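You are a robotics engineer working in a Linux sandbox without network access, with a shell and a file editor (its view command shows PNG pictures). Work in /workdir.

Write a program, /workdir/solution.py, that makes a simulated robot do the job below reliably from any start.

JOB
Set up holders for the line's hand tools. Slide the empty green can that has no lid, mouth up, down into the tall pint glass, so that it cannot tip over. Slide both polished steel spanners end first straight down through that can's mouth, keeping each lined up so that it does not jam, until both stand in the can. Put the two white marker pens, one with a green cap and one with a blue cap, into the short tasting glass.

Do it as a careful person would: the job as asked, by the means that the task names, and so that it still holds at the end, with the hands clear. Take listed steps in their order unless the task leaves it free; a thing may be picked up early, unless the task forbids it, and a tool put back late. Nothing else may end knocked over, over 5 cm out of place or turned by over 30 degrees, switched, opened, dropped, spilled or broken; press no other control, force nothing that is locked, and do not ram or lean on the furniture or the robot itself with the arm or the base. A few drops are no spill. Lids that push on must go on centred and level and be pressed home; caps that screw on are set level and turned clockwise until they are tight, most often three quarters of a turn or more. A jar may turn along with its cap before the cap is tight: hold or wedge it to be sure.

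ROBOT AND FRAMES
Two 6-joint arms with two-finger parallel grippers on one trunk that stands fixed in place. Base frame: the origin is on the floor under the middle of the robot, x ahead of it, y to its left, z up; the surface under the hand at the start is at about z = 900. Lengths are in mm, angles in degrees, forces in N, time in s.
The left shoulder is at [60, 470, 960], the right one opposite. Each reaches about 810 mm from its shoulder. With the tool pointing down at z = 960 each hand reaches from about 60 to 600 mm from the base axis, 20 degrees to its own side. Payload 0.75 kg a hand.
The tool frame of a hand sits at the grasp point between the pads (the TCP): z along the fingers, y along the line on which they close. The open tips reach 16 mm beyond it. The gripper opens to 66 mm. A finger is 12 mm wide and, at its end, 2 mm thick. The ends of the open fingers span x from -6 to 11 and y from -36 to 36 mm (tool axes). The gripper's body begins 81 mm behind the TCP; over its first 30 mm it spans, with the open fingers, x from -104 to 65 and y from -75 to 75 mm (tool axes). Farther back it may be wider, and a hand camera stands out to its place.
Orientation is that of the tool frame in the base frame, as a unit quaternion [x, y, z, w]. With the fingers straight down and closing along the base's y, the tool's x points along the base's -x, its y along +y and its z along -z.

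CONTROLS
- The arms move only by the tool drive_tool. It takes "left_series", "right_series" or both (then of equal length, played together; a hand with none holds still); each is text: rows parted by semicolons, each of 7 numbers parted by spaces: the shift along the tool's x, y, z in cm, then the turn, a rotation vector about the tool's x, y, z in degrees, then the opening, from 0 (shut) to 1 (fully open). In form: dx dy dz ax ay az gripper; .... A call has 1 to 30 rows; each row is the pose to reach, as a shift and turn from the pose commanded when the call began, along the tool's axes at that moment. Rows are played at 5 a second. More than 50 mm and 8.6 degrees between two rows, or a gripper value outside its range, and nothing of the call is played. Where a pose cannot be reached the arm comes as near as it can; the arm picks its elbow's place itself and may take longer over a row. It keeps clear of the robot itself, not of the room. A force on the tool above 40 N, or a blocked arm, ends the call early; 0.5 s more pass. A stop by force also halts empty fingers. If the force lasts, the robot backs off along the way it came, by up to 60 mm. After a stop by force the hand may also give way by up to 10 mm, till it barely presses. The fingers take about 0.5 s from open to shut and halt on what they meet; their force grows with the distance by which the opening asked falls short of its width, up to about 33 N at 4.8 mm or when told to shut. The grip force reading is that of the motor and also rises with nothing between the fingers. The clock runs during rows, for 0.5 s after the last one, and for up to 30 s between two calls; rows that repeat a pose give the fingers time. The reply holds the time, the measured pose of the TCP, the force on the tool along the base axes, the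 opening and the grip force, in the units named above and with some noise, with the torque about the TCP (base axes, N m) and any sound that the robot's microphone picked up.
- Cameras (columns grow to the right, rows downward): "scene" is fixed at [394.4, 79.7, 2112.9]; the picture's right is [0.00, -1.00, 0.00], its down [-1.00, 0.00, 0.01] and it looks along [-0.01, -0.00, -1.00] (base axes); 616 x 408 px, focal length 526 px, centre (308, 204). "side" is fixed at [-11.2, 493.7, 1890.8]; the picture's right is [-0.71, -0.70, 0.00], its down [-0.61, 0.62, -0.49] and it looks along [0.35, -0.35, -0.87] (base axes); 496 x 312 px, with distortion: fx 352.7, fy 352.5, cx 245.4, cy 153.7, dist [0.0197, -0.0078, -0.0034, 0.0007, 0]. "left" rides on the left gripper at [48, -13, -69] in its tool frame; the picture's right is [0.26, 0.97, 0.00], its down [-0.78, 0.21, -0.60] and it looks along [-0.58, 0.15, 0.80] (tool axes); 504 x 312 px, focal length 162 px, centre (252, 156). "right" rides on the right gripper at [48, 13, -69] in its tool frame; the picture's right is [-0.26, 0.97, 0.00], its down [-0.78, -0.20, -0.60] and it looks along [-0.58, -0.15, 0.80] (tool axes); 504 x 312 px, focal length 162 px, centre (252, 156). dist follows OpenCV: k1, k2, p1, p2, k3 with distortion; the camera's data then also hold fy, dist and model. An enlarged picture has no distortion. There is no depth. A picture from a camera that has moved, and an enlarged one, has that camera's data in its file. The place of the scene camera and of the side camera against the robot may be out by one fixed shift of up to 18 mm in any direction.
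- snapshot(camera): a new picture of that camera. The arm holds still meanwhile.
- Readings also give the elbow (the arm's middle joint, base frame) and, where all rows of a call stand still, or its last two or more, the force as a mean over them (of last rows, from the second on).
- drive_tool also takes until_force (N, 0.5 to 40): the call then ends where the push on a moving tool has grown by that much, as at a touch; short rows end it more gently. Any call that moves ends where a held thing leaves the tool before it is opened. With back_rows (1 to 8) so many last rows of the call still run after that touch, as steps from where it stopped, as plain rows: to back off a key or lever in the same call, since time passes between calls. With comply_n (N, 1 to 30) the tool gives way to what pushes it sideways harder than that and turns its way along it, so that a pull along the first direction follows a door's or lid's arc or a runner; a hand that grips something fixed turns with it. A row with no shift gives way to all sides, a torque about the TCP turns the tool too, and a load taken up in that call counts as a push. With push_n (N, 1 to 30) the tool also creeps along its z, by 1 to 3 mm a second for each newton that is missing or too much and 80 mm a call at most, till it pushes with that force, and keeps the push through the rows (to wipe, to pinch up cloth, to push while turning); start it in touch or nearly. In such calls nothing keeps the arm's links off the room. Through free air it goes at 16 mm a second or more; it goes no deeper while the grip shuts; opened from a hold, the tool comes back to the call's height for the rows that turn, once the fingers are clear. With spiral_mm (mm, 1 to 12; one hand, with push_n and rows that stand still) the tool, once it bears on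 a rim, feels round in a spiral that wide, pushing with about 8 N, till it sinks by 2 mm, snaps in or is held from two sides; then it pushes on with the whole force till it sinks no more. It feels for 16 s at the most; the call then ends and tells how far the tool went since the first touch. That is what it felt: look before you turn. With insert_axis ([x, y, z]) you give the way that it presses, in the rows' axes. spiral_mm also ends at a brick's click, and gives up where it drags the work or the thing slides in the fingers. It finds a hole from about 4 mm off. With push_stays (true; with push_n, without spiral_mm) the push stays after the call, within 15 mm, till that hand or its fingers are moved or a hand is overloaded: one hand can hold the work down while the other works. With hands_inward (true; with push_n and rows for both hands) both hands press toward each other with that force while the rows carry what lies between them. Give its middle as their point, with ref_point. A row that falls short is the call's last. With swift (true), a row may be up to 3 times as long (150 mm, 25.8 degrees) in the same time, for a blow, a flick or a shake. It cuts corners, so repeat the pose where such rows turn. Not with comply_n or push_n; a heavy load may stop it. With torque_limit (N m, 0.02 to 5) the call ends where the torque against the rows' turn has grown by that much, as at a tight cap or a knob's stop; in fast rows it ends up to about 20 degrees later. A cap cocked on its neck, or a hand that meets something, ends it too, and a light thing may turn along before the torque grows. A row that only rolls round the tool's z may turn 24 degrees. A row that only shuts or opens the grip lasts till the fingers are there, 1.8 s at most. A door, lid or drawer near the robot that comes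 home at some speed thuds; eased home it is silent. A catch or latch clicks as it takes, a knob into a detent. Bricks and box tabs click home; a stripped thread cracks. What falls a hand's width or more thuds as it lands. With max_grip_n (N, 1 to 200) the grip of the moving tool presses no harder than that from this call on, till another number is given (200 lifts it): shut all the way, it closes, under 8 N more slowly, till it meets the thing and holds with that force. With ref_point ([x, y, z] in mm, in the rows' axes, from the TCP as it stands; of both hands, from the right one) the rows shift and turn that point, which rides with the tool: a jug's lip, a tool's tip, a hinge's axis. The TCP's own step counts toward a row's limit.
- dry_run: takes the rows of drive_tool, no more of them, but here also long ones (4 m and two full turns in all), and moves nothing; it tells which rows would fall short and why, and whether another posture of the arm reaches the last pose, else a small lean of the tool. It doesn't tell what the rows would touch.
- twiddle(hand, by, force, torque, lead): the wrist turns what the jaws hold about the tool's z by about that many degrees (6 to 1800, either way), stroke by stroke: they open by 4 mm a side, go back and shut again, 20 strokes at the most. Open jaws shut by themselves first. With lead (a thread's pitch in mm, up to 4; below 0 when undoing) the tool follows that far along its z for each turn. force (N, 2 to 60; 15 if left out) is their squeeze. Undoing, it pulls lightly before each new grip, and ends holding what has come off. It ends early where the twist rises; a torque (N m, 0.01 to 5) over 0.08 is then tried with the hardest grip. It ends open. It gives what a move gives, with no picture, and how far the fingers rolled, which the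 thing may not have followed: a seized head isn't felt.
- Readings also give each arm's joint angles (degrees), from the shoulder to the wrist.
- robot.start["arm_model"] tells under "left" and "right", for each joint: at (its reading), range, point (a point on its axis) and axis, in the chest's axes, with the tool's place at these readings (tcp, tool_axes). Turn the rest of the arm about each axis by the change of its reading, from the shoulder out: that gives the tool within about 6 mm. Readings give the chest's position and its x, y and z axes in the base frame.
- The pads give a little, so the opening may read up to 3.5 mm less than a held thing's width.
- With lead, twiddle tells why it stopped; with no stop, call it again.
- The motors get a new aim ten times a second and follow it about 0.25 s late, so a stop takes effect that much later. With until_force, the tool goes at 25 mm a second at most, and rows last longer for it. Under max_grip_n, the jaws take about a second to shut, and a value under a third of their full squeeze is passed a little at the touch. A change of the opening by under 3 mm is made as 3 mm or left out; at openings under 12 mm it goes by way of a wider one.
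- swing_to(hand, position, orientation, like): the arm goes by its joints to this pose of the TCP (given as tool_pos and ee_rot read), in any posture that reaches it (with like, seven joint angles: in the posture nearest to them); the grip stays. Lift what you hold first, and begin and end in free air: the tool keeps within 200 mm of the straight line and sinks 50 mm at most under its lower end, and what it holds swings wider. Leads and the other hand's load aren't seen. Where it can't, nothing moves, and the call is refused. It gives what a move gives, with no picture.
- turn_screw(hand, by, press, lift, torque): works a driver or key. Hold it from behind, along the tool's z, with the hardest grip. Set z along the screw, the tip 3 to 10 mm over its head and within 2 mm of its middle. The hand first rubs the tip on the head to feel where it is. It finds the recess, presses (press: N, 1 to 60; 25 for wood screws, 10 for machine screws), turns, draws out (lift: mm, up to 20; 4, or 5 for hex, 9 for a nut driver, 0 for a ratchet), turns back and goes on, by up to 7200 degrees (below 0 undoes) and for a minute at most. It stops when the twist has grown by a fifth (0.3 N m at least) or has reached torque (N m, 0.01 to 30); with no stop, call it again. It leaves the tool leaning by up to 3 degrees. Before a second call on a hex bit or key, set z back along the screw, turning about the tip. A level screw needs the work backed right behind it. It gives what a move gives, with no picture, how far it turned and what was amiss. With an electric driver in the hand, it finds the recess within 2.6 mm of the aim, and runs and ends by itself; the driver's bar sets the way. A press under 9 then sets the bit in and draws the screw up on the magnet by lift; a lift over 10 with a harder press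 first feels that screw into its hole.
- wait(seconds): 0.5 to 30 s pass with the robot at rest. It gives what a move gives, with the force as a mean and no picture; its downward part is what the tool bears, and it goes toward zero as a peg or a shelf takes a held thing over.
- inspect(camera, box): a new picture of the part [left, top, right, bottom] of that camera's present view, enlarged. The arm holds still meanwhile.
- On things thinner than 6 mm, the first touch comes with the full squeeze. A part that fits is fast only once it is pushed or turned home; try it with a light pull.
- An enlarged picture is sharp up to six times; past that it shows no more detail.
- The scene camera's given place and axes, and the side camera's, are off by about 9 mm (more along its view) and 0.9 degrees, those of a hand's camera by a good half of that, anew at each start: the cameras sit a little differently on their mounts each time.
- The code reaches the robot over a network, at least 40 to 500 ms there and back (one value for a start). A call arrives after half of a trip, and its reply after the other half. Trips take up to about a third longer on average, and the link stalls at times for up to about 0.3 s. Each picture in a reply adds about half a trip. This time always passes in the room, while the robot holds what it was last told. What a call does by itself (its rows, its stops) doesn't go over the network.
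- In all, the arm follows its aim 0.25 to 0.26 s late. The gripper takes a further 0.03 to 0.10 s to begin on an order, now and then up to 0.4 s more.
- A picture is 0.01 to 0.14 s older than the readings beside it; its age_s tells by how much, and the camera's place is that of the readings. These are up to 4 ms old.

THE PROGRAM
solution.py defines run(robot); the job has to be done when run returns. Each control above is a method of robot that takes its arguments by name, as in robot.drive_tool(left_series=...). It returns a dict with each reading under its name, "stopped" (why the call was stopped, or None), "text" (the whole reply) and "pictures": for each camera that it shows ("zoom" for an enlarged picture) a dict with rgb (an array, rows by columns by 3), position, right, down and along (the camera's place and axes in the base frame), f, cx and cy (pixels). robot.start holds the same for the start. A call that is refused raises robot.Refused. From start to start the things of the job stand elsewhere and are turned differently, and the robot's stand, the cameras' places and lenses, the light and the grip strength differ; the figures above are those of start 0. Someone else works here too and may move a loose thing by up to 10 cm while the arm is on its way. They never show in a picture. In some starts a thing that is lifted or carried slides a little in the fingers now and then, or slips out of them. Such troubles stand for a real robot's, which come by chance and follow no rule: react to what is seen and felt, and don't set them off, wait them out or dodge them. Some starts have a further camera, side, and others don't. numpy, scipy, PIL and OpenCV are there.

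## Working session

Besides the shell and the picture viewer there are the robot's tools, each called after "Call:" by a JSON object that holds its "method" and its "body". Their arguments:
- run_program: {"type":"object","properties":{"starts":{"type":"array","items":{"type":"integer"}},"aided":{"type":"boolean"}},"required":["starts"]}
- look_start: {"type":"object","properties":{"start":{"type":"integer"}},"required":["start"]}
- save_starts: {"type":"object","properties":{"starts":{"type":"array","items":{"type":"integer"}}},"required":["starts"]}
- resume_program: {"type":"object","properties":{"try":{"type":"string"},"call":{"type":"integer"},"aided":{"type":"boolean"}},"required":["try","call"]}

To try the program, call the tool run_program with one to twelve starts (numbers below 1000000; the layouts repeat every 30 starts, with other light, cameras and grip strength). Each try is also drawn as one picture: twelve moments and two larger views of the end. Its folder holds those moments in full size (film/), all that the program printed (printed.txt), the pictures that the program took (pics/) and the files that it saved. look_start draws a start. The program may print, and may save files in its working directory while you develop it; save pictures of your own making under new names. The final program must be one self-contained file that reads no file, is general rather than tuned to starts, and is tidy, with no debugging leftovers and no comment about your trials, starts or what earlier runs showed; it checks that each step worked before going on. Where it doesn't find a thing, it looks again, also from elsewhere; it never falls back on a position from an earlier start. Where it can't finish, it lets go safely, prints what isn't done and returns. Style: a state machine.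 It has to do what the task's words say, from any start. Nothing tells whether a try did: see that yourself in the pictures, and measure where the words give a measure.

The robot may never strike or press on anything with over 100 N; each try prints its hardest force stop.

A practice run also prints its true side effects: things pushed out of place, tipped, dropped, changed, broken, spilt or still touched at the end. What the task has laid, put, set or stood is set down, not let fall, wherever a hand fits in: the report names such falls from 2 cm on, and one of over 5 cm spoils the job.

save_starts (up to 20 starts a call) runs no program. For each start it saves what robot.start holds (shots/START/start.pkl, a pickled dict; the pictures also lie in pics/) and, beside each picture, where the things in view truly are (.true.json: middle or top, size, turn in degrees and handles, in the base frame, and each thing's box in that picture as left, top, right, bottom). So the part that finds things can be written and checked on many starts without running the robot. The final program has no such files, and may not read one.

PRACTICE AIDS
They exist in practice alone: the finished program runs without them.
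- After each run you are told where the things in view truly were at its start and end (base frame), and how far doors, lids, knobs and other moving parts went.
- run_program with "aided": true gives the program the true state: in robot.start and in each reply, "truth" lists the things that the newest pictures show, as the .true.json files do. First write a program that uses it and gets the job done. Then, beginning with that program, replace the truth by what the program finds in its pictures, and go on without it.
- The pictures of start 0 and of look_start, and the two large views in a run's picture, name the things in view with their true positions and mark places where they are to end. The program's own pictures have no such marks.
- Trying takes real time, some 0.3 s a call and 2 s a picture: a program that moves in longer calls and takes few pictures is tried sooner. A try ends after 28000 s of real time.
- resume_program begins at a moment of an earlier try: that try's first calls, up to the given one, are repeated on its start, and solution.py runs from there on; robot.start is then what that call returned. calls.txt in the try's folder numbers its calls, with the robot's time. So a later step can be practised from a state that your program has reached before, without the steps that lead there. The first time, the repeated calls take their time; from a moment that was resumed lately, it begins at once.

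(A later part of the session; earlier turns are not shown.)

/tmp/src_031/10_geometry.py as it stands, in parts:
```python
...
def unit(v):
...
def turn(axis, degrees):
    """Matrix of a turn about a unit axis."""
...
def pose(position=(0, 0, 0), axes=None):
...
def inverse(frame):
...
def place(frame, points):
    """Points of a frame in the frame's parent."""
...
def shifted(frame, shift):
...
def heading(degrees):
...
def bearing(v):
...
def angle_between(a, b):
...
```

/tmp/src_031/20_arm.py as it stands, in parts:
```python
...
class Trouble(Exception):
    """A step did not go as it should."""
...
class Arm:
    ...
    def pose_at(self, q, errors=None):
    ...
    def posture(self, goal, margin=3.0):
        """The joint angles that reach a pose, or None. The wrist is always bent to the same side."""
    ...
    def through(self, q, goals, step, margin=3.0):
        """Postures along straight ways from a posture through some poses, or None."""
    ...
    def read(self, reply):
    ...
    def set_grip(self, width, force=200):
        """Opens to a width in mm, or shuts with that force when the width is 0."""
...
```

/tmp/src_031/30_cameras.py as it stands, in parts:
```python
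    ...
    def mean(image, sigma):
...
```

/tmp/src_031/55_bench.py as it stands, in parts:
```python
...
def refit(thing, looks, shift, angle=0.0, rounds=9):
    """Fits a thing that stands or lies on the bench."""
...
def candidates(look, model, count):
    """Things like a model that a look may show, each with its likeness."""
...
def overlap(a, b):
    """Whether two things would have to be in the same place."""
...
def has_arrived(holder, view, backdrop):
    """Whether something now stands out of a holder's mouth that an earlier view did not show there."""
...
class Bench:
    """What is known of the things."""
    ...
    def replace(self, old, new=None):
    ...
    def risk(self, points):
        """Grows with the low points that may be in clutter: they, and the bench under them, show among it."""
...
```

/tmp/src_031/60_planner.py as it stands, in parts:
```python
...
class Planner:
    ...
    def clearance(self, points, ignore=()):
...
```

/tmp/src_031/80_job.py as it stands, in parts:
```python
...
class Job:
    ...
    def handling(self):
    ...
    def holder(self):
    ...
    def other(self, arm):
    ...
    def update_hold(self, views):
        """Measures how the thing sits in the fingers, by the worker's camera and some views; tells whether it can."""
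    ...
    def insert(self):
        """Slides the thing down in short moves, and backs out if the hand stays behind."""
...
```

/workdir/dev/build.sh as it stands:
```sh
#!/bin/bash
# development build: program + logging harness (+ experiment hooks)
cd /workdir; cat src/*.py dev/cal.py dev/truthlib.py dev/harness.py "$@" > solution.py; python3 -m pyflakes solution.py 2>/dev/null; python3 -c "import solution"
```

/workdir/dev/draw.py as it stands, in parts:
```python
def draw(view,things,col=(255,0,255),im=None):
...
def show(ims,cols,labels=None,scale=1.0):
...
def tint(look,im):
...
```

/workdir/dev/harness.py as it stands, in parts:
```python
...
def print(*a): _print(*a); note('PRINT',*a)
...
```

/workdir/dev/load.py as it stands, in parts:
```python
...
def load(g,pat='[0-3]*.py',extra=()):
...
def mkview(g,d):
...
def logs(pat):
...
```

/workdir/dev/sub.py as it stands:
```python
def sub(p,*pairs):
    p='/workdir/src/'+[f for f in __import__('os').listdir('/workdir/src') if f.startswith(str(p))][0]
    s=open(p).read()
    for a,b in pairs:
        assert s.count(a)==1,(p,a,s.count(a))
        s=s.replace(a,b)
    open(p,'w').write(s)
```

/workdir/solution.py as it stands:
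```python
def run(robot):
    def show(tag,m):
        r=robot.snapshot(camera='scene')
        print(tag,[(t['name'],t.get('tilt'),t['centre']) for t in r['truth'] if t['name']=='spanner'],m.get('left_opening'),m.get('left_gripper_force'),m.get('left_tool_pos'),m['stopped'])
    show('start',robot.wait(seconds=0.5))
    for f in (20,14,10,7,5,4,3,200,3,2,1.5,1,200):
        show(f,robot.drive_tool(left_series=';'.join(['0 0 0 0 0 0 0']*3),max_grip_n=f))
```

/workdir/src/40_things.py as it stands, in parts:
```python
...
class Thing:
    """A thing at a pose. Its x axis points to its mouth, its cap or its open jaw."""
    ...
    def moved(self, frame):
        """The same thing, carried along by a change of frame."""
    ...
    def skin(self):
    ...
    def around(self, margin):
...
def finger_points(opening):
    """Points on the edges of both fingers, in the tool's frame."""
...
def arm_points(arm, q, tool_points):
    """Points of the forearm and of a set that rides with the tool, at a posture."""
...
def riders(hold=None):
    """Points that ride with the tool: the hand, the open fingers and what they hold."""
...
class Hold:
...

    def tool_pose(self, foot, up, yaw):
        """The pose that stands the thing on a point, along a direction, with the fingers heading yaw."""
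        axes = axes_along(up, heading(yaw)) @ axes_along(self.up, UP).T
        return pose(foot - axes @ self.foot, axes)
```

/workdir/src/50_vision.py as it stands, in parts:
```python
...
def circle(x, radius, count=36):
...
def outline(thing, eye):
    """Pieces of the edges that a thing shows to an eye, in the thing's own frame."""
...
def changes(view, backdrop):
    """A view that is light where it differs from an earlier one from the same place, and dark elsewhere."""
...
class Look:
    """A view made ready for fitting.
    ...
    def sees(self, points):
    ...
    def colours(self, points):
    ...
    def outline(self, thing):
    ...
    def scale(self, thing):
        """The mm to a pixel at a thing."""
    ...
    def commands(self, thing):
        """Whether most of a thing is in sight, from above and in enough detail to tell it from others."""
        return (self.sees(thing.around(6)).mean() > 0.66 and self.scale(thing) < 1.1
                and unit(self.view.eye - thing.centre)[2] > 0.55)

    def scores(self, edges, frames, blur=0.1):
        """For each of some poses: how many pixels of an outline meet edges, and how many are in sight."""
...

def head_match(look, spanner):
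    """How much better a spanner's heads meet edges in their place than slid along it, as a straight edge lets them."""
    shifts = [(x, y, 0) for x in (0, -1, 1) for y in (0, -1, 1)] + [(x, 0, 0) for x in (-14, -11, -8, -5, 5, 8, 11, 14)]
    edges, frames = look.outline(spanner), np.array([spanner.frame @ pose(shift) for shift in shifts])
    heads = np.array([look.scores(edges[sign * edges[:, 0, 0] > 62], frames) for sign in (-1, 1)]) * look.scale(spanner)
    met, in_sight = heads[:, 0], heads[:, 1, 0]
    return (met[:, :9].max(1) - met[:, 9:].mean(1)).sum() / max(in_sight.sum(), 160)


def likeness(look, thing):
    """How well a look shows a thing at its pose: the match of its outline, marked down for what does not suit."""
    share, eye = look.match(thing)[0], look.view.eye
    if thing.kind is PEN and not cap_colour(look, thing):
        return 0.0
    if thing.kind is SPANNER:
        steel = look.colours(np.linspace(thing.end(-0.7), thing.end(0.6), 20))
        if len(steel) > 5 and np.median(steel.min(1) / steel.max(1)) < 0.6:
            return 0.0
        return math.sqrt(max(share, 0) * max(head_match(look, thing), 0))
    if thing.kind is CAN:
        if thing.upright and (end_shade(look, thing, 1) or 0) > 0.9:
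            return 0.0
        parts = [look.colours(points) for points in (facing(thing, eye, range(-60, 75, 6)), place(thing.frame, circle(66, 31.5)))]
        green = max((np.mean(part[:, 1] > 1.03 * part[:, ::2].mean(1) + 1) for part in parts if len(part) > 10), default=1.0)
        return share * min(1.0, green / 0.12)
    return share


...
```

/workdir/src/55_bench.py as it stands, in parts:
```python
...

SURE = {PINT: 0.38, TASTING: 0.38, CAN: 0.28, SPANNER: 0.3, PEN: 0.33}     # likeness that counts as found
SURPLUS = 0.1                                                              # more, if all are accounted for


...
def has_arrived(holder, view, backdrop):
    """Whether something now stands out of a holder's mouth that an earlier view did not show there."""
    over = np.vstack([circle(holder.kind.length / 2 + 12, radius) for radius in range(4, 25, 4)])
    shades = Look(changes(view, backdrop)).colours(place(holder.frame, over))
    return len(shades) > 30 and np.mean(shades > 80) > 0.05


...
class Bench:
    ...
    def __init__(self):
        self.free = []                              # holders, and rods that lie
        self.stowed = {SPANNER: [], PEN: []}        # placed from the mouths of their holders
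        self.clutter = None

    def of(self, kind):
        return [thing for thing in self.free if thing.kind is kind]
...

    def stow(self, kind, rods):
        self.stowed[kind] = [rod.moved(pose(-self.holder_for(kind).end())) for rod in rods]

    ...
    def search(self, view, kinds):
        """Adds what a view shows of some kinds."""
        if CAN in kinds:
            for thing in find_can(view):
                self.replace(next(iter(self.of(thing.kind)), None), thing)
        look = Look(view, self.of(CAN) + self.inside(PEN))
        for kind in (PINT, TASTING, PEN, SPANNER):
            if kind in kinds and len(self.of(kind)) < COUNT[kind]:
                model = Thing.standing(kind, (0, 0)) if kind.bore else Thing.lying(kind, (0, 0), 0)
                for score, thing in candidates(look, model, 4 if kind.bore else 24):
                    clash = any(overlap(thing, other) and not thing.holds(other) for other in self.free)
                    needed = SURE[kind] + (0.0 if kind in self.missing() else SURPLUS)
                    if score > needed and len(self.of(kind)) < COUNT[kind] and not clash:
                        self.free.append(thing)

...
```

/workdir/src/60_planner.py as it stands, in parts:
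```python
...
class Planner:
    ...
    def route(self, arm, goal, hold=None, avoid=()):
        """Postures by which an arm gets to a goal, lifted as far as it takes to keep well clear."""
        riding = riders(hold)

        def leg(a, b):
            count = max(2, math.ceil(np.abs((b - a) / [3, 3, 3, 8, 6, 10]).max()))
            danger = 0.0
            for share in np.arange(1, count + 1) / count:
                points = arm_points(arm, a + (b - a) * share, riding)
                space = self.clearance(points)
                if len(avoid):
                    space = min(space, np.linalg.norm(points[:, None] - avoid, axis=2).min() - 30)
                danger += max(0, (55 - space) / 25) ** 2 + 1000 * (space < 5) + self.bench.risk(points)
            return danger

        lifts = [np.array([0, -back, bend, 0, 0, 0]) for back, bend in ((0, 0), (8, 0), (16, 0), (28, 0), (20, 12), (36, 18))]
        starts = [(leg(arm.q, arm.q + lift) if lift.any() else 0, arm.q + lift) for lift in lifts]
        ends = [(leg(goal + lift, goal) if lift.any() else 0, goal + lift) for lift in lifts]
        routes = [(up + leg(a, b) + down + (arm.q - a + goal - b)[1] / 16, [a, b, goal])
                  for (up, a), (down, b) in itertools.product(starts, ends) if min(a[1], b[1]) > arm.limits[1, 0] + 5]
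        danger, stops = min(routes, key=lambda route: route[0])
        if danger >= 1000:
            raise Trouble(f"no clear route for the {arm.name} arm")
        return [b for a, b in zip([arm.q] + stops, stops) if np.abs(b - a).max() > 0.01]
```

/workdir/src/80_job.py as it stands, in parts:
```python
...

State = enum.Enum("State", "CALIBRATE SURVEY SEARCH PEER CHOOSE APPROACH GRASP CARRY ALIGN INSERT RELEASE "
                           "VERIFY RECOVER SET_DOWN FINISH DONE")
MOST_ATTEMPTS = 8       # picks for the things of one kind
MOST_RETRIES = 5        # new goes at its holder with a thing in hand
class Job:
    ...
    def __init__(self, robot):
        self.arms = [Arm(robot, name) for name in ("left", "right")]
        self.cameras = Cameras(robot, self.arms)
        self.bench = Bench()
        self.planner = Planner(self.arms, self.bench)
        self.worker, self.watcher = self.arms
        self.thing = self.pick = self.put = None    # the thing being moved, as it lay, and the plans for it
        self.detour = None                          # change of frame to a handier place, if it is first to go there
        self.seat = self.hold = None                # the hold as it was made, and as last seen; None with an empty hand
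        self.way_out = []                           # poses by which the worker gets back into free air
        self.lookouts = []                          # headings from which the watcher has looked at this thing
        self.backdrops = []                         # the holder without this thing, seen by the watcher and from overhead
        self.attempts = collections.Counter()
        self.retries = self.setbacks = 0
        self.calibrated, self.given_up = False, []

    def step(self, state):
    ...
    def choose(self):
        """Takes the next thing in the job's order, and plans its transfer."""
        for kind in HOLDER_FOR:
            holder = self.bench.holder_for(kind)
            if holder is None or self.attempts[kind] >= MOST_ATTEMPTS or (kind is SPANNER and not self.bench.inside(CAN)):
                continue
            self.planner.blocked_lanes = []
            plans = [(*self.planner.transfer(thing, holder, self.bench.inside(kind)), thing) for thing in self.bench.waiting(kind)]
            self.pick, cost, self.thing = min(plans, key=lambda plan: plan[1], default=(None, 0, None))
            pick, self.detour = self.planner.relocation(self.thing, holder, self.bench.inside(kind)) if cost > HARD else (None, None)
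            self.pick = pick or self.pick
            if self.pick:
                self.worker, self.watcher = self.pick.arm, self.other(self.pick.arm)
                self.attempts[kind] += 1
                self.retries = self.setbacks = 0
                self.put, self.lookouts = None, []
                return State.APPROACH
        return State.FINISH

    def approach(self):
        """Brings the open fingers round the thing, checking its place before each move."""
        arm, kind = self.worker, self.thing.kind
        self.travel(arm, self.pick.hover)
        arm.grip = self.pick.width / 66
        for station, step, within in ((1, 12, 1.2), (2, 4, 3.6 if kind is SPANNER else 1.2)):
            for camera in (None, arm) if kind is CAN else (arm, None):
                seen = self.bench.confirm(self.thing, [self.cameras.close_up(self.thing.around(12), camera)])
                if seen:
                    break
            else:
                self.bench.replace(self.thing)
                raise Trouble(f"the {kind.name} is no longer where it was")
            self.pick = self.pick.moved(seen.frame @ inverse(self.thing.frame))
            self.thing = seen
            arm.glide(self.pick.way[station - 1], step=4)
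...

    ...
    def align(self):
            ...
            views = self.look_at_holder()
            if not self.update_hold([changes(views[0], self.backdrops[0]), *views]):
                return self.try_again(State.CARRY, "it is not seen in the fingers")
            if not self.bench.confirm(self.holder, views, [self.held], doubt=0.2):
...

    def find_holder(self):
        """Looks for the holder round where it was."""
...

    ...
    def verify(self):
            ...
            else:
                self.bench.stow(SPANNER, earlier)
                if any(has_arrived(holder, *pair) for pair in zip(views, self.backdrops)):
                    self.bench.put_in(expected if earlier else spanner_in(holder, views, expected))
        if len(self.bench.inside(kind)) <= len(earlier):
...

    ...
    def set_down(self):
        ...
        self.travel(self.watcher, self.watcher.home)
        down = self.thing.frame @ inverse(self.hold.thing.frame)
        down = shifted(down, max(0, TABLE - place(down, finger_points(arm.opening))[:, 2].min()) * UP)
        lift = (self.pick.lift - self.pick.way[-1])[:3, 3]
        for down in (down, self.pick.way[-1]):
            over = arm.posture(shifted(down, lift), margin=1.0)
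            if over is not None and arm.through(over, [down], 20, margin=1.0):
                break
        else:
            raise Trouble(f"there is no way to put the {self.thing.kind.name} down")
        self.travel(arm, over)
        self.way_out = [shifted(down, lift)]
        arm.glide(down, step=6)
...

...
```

```bash
cd /workdir && cat > dev/spanapp.py <<'E'
import sys; sys.path.insert(0,'/workdir/dev')
from load import *
load(globals(),pat='[0-6]*.py',extra=['/workdir/dev/truthlib.py','/workdir/dev/draw.py'])
R=[];ims=[]
def hm(look,spanner,blur):
    shifts = [(x, y, 0) for x in (0, -1, 1) for y in (0, -1, 1)] + [(x, 0, 0) for x in (-14, -11, -8, -5, 5, 8, 11, 14)]
    edges, frames = look.outline(spanner), np.array([spanner.frame @ pose(shift) for shift in shifts]); sc=look.scale(spanner)
    heads = np.array([look.scores(edges[sign * edges[:, 0, 0] > 62], frames,blur/sc) for sign in (-1, 1)]) * sc
    met, in_sight = heads[:, 0], heads[:, 1, 0]
    m,i=look.scores(edges,frames[:1],blur/sc)
    return (met[:, :9].max(1) - met[:, 9:].mean(1)).sum() / max(in_sight.sum(), 160), m[0]/i[0], in_sight.sum()
for pat in ('031_*','026_*'):
  for n,d in logs(pat):
    for c in d.get('calls',[]):
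        if c['name']=='sight' and c['state']=='APPROACH' and c['thing'][0]=='spanner':
            v=mkview(globals(),d['shots'][c['ids'][0]]['view']); L=Look(v); t=Thing(SPANNER,c['thing'][1]); u=refit(t,[L],6,3)
            T=[x for x in d['shots'][c['ids'][0]]['truth'] if 'spanner' in x['name']]
            near=min([np.linalg.norm(x['centre']-u.centre) for x in T]+[999])
            R.append((near<16,L.scale(u),[hm(L,u,b) for b in (0.1,0.5,0.8,1.3)]))
            if near<16 and R[-1][2][0][0]<0.085 and len(ims)<6: ims.append(tint(L,draw(v,[u])))
for tr in (1,0):
    A=np.array([r[2] for r in R if r[0]==tr]); print(tr,len(A),np.percentile([r[1] for r in R if r[0]==tr],[0,50,100]))
    for k in range(4): print('  ',*[np.percentile(x,[0,5,50,100]) for x in (A[:,k,0],A[:,k,1],np.sqrt(np.maximum(0,A[:,k,0]*A[:,k,1])),A[:,k,2])])
show(ims,3,['']*6,1.0)
E
python3 dev/spanapp.py
```

```text
1 104 [0.21 0.32 0.56]
   [0.06 0.09 0.16 0.31] [0.24 0.28 0.43 0.59] [0.14 0.17 0.26 0.42] [ 44.83  73.41  93.63 144.15]
   [0.07 0.09 0.17 0.33] [0.33 0.39 0.52 0.63] [0.18 0.2  0.3  0.45] [ 43.33  73.41  93.63 144.15]
   [0.07 0.09 0.16 0.32] [0.39 0.45 0.55 0.64] [0.19 0.2  0.3  0.46] [ 42.43  73.41  93.63 144.08]
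   [0.07 0.09 0.15 0.3 ] [0.45 0.47 0.55 0.66] [0.18 0.21 0.29 0.43] [ 42.57  73.41  93.63 143.73]
0 37 [0.21 0.43 0.51]
   [0.   0.01 0.03 0.11] [0.05 0.09 0.24 0.32] [0.03 0.04 0.08 0.16] [ 61.19  75.34  94.44 231.72]
   [0.   0.   0.04 0.11] [0.06 0.1  0.26 0.37] [0.02 0.03 0.09 0.16] [ 60.97  75.34  94.44 231.72]
   [0.   0.   0.04 0.13] [0.06 0.1  0.27 0.36] [0.02 0.03 0.09 0.19] [ 60.33  75.34  94.44 231.72]
   [-0.01  0.    0.03  0.15] [0.05 0.1  0.27 0.33] [0.   0.02 0.09 0.21] [ 59.47  75.34  94.44 231.72]
```

View /workdir/view/a.png

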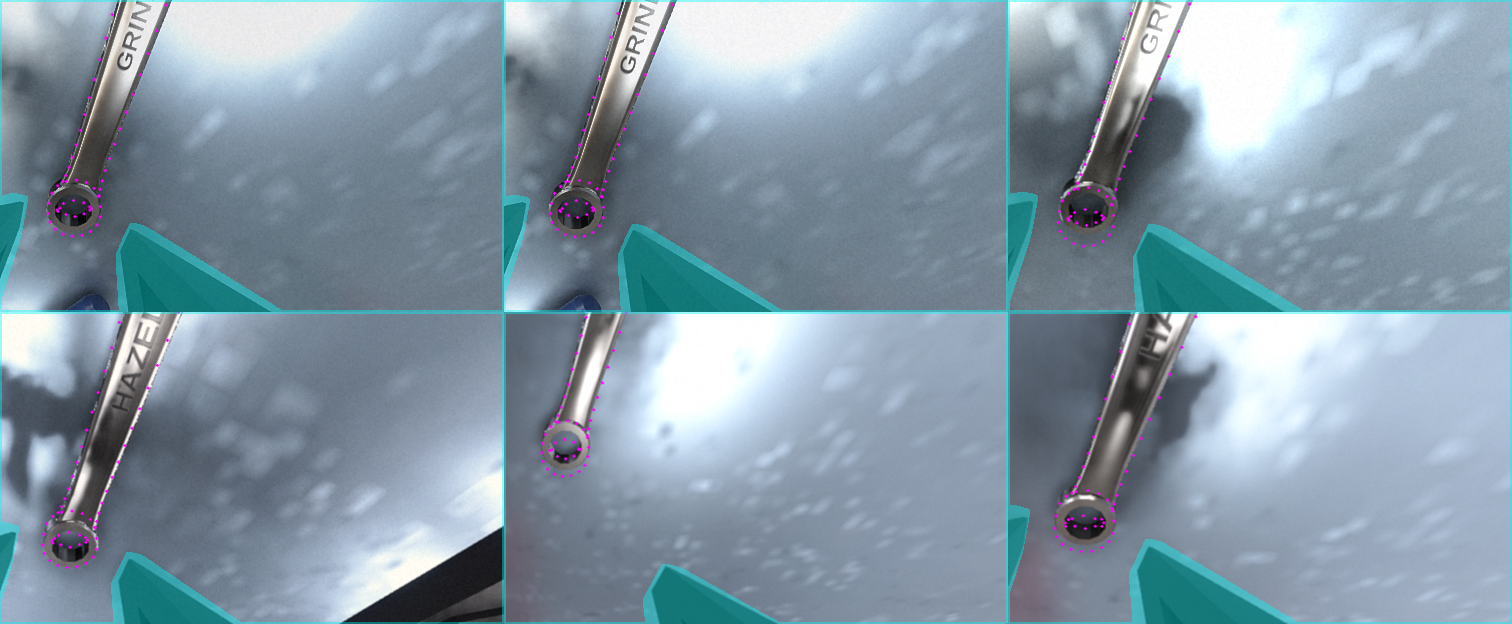

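```bash
cd /workdir && python3 - <<'E'
import sys; sys.path.insert(0,'/workdir/dev')
from sub import sub
s=open('src/50_vision.py').read()
a=s.index('def head_match'); b=s.index('def likeness')
s=s[:a]+'''def spanner_match(look, spanner):
    """The match of a spanner's outline, and of its heads beyond what they meet when slid along, as on a straight edge."""
    shifts = [(x, y, 0) for x in (0, -1, 1) for y in (0, -1, 1)] + [(x, 0, 0) for x in (-14, -11, -8, -5, 5, 8, 11, 14)]
    edges, frames, scale = look.outline(spanner), np.array([spanner.frame @ pose(shift) for shift in shifts]), look.scale(spanner)
    parts = [edges[:, 0, 0] < -62, edges[:, 0, 0] > 62, np.abs(edges[:, 0, 0]) <= 62]
    met, in_sight = np.array([look.scores(edges[part], frames, 0.7 / scale) for part in parts]).transpose(1, 0, 2) * scale
    whole = met[:, 0].sum() / max(in_sight[:, 0].sum(), 150)
    heads = (met[:2, :9].max(1) - met[:2, 9:].mean(1)).sum() / max(in_sight[:2, 0].sum(), 90)
    return math.sqrt(max(whole, 0) * max(heads, 0))


'''+s[b:]
open('src/50_vision.py','w').write(s)
sub('50',("""        if len(steel) > 5 and np.median(steel.min(1) / steel.max(1)) < 0.6:
            return 0.0
        return math.sqrt(max(share, 0) * max(head_match(look, thing), 0))
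""","""        return 0.0 if len(steel) > 5 and np.median(steel.min(1) / steel.max(1)) < 0.6 else spanner_match(look, thing)
"""),
("""        return (self.sees(thing.around(6)).mean() > 0.66 and self.scale(thing) < 1.1
                and unit(self.view.eye - thing.centre)[2] > 0.55)""","""        heads = self.sees(np.array([thing.end(-0.8), thing.end(0.8)]))
        return (self.sees(thing.around(6)).mean() > 0.66 and (thing.kind is not SPANNER or heads.all())
                and self.scale(thing) < 1.1 and unit(self.view.eye - thing.centre)[2] > 0.55)"""))
E
cat > dev/spanapp.py <<'E'
import sys; sys.path.insert(0,'/workdir/dev')
from load import *
load(globals(),pat='[0-6]*.py',extra=['/workdir/dev/truthlib.py'])
R=[]
for pat in sys.argv[1:]:
  for n,d in logs(pat):
    for c in d.get('calls',[]):
        if c['name']=='sight' and c['state']=='APPROACH' and c['thing'][0]=='spanner':
            v=mkview(globals(),d['shots'][c['ids'][0]]['view']); L=Look(v); t=Thing(SPANNER,c['thing'][1]); u=refit(t,[L],6,3)
            T=[x for x in d['shots'][c['ids'][0]]['truth'] if 'spanner' in x['name']]
            near=min([np.linalg.norm(x['centre']-u.centre) for x in T]+[999])
            R.append((round(likeness(L,u),2),n,c['ids'][0],int(near),bool(v.eye[2]<1800)))
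R.sort()
print([r for r in R if r[3]<16][:8]); print([r for r in R if r[3]>=16][-8:]); print(len(R),np.median([r[0] for r in R]))
E
cat > dev/spanall.py <<'E'
import sys; sys.path.insert(0,'/workdir/dev')
from load import *
load(globals(),pat='[0-6]*.py',extra=['/workdir/dev/truthlib.py'])
tr,fa={},[]; nt=0
for f in sorted(glob.glob('/tmp/span/*.pkl')):
    V=pickle.load(open(f,'rb'))
    if not V: continue
    (n,d),=logs(V[0]['run'])
    for e in V:
        s=d['shots'][e['shot']]; v=mkview(globals(),s['view']); nt+=sum(c for _,c in e['true'])
        L=Look(v,[Thing(CAN,fr) for k,fr in s['drawn'] if k=='can'])
        for c in e['cands']:
            ts=[Thing(SPANNER,w['frame']) for w in c['ways']]
            if not L.commands(ts[0]): continue
            sc=[likeness(L,t) for t in ts]; k=int(np.argmax(sc)); w=c['ways'][k]; r=(round(sc[k],2),n,e['shot'],tuple(int(x) for x in w['frame'][:2,3].round(-1)))
            if w['near']<16 and w['ang']<8: tr[r[1:]]=max(tr.get(r[1:],r),r)
            elif not w['clash'] and w['near']>45: fa.append(r)
print(len(tr),nt,sorted(tr.values())[:8]); print(sorted(fa)[::-1][:10])
E
python3 dev/spanapp.py '031_*' '026_*' '024_*' > /tmp/a.txt & python3 dev/spanall.py; wait; cat /tmp/a.txt
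```

```text
131 131 [(0.28, '026_start1', 0, (310, 330)), (0.29, '026_start1', 34, (310, 330)), (0.31, '026_start19', 0, (380, 160)), (0.31, '026_start27', 0, (300, 200)), (0.33, '023_start7', 0, (320, 310)), (0.33, '031_start29', 0, (300, 210)), (0.33, '031_start29', 34, (300, 210)), (0.34, '031_start44', 0, (300, 230))]
[(0.29, '024_start15', 17, (260, 220)), (0.29, '024_start15', 0, (260, 220)), (0.24, '031_start53', 0, (630, -310)), (0.23, '031_start53', 38, (630, -310)), (0.22, '031_start41', 57, (390, -190)), (0.22, '031_start41', 53, (390, -190)), (0.22, '031_start41', 49, (390, -190)), (0.21, '031_start58', 0, (710, 20)), (0.21, '031_start53', 38, (590, -290)), (0.21, '031_start47', 38, (350, -130))]
[(0.2, '031_start34', 41, 1, False), (0.25, '026_start28', 48, 3, True), (0.25, '031_start47', 40, 1, True), (0.26, '024_start17', 27, 4, True), (0.26, '026_start28', 47, 2, True), (0.26, '031_start34', 44, 4, True), (0.27, '024_start17', 28, 4, True), (0.27, '031_start34', 40, 4, True)]
[(0.17, '031_start41', 66, 307, True), (0.17, '031_start41', 67, 312, False), (0.18, '031_start41', 47, 312, False), (0.18, '031_start41', 55, 312, False), (0.18, '031_start41', 59, 312, False), (0.18, '031_start41', 62, 310, True), (0.19, '024_start11', 13, 85, True), (0.19, '031_start41', 71, 312, False)]
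216 0.37
```

```bash
cd /workdir && python3 - <<'E'
import sys; sys.path.insert(0,'/workdir/dev')
from sub import sub
sub('55',("SPANNER: 0.3, PEN: 0.33}     #","SPANNER: 0.26, PEN: 0.33}    #"),
("""SURPLUS = 0.1                                                              # more, if all are accounted for
""","""SURPLUS = 0.1       # so much more, if all are accounted for
MISTRUST = 0.05     # so much more for each time that a closer look found nothing there
"""),
('''    """Whether something now stands out of a holder's mouth that an earlier view did not show there."""
    over = np.vstack([circle(holder.kind.length / 2 + 12, radius) for radius in range(4, 25, 4)])
    shades = Look(changes(view, backdrop)).colours(place(holder.frame, over))
    return len(shades) > 30 and np.mean(shades > 80) > 0.05
''','''    """Whether something now stands out of a holder's mouth that an earlier view did not show; None if they cannot tell."""
    over = np.vstack([circle(holder.kind.length / 2 + 12, radius) for radius in range(4, 25, 4)])
    shades = Look(changes(view, backdrop)).colours(place(holder.frame, over))
    if len(shades) > 30 and np.mean(shades > 80) > 0.05:
        return True
    return False if len(shades) > 0.85 * len(over) else None
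'''),
("""        self.clutter = None

    def of(""","""        self.phantoms = []                          # things that a closer look did not bear out
        self.clutter = None

    def of("""),
("""    def stow(self, kind, rods):""","""    def dismiss(self, thing):
        self.replace(thing)
        self.phantoms.append(thing)

    def mistrust(self, thing):
        return MISTRUST * sum(other.kind is thing.kind and overlap(thing, other) for other in self.phantoms)

    def stow(self, kind, rods):"""),
("""                for score, thing in candidates(look, model, 4 if kind.bore else 24):
""","""                found = [(score - self.mistrust(thing), thing) for score, thing in candidates(look, model, 4 if kind.bore else 24)]
                for score, thing in sorted(found, key=lambda entry: -entry[0]):
"""))
sub('40',("""    def tool_pose(self, foot, up, yaw):""","""    def swung_feet(self):
        \"\"\"Where the foot gets to if the thing swings down in the fingers by its own weight.\"\"\"
        return np.array([TIP + turn(unit(np.cross(UP, self.up)), angle) @ (self.foot - TIP) for angle in (20, 40)])

    def tool_pose(self, foot, up, yaw):"""))
sub('60',("""        riding = riders(hold)

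""","""        riding = riders(hold)
        feet = hold.swung_feet() if hold and hold.thing.kind is SPANNER else None

"""),
("""                points = arm_points(arm, a + (b - a) * share, riding)
                space = self.clearance(points)
""","""                q = a + (b - a) * share
                points = arm_points(arm, q, riding)
                space = self.clearance(points)
"""),
("""+ 1000 * (space < 5) + self.bench.risk(points)
""","""+ 1000 * (space < 5) + self.bench.risk(points)
                if feet is not None:
                    danger += max(0, (30 - self.clearance(place(arm.pose_at(q), feet))) / 25) ** 2
"""))
sub('80',("CARRY ALIGN INSERT RELEASE \"\n                           \"VERIFY","CARRY ALIGN PLUMB INSERT \"\n                           \"RELEASE VERIFY"),
("MOST_ATTEMPTS = 8       #","MOST_ATTEMPTS = 10      #"),
("""        self.calibrated, self.given_up = False, []
""","""        self.calibrated, self.plumbed, self.given_up = False, False, []
"""),
("""                self.put, self.lookouts = None, []
                return State.APPROACH
""","""                self.put, self.lookouts, self.plumbed = None, [], False
                return State.APPROACH
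            if self.thing:      # out of reach, or no such thing at all
                self.attempts[kind] += 4
                self.bench.dismiss(self.thing)
                return State.SURVEY
"""),
("""                self.bench.replace(self.thing)
                raise Trouble(f"the {kind.name} is no longer""","""                self.bench.dismiss(self.thing)
                raise Trouble(f"the {kind.name} is no longer"""),
("""            if not self.update_hold([changes(views[0], self.backdrops[0]), *views]):
                return""","""            seen = self.update_hold([changes(views[0], self.backdrops[0]), *views])
            swung = not seen or angle_between(self.hold.up, self.seat.up) > 7
            if swung and self.thing.kind is SPANNER and self.put is planned and not self.plumbed:
                return State.PLUMB
            if not seen:
                return"""),
("""    def find_holder(self):""","""    def plumb(self):
        \"\"\"Eases the grip for a moment, so that a spanner that has swung in the fingers hangs straight down again.\"\"\"
        for force in (12, 7, 4, 3, self.handling.force):
            self.worker.set_grip(0, force)
        self.hold, self.plumbed = self.seat, True
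        return State.ALIGN

    def find_holder(self):"""),
("""                if any(has_arrived(holder, *pair) for pair in zip(views, self.backdrops)):
""","""                verdicts = [has_arrived(holder, *pair) for pair in zip(views, self.backdrops)]
                if True in verdicts or None in verdicts:
"""),
("""        down = self.thing.frame @ inverse(self.hold.thing.frame)
        down = shifted(down, max(0, TABLE - place(down, finger_points(arm.opening))[:, 2].min()) * UP)
        lift = (self.pick.lift - self.pick.way[-1])[:3, 3]
        for down in (down, self.pick.way[-1]):
            over = arm.posture(shifted(down, lift), margin=1.0)
            if over is not None and arm.through(over, [down], 20, margin=1.0):
                break
""","""        level = self.thing.frame @ inverse(self.hold.thing.frame)
        level = shifted(level, max(0, TABLE - place(level, finger_points(arm.opening))[:, 2].min()) * UP)
        inward = heading(bearing(arm.shoulder - self.thing.centre))
        for down, back in itertools.product((level, self.pick.way[-1]), (0, 30, 60, 100)):
            hanging = max(0, TABLE - self.hold.thing.moved(down).skin()[:, 2].min())
            above = shifted(down, (HOVER + hanging) * UP + back * inward)
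            over = arm.posture(above, margin=1.0)
            if (over is not None and arm.through(over, [down], 20, margin=1.0)
                    and self.planner.clearance(arm_points(arm, over, riders(self.hold))) > 7):
                break
"""),
("self.way_out = [shifted(down, lift)]","self.way_out = [above]"))
E
dev/build.sh; python3 -m pyflakes solution.py | head; grep -n "" runs/031_start32/calls.txt | sed -n 205,217p; cat dev/build.sh
```

```text
205:205 354.4 s drive_tool
206:206 355.2 s drive_tool
207:207 355.4 s inspect
208:208 355.6 s inspect
209:209 361.5 s drive_tool
210:210 362.4 s drive_tool
211:211 362.5 s inspect
212:212 362.8 s inspect
213:213 363.1 s inspect
214:214 363.3 s inspect
215:215 363.6 s inspect
216:216 363.9 s inspect
217:217 374.7 s drive_tool
#!/bin/bash
# development build: program + logging harness (+ experiment hooks)
cd /workdir; cat src/*.py dev/cal.py dev/truthlib.py dev/harness.py "$@" > solution.py; python3 -m pyflakes solution.py 2>/dev/null; python3 -c "import solution"
python3.13: No module named pyflakes
```

```bash
cd /workdir
rm -rf /tmp/src_034; cp -r src /tmp/src_034
```

```text
(no output)
```

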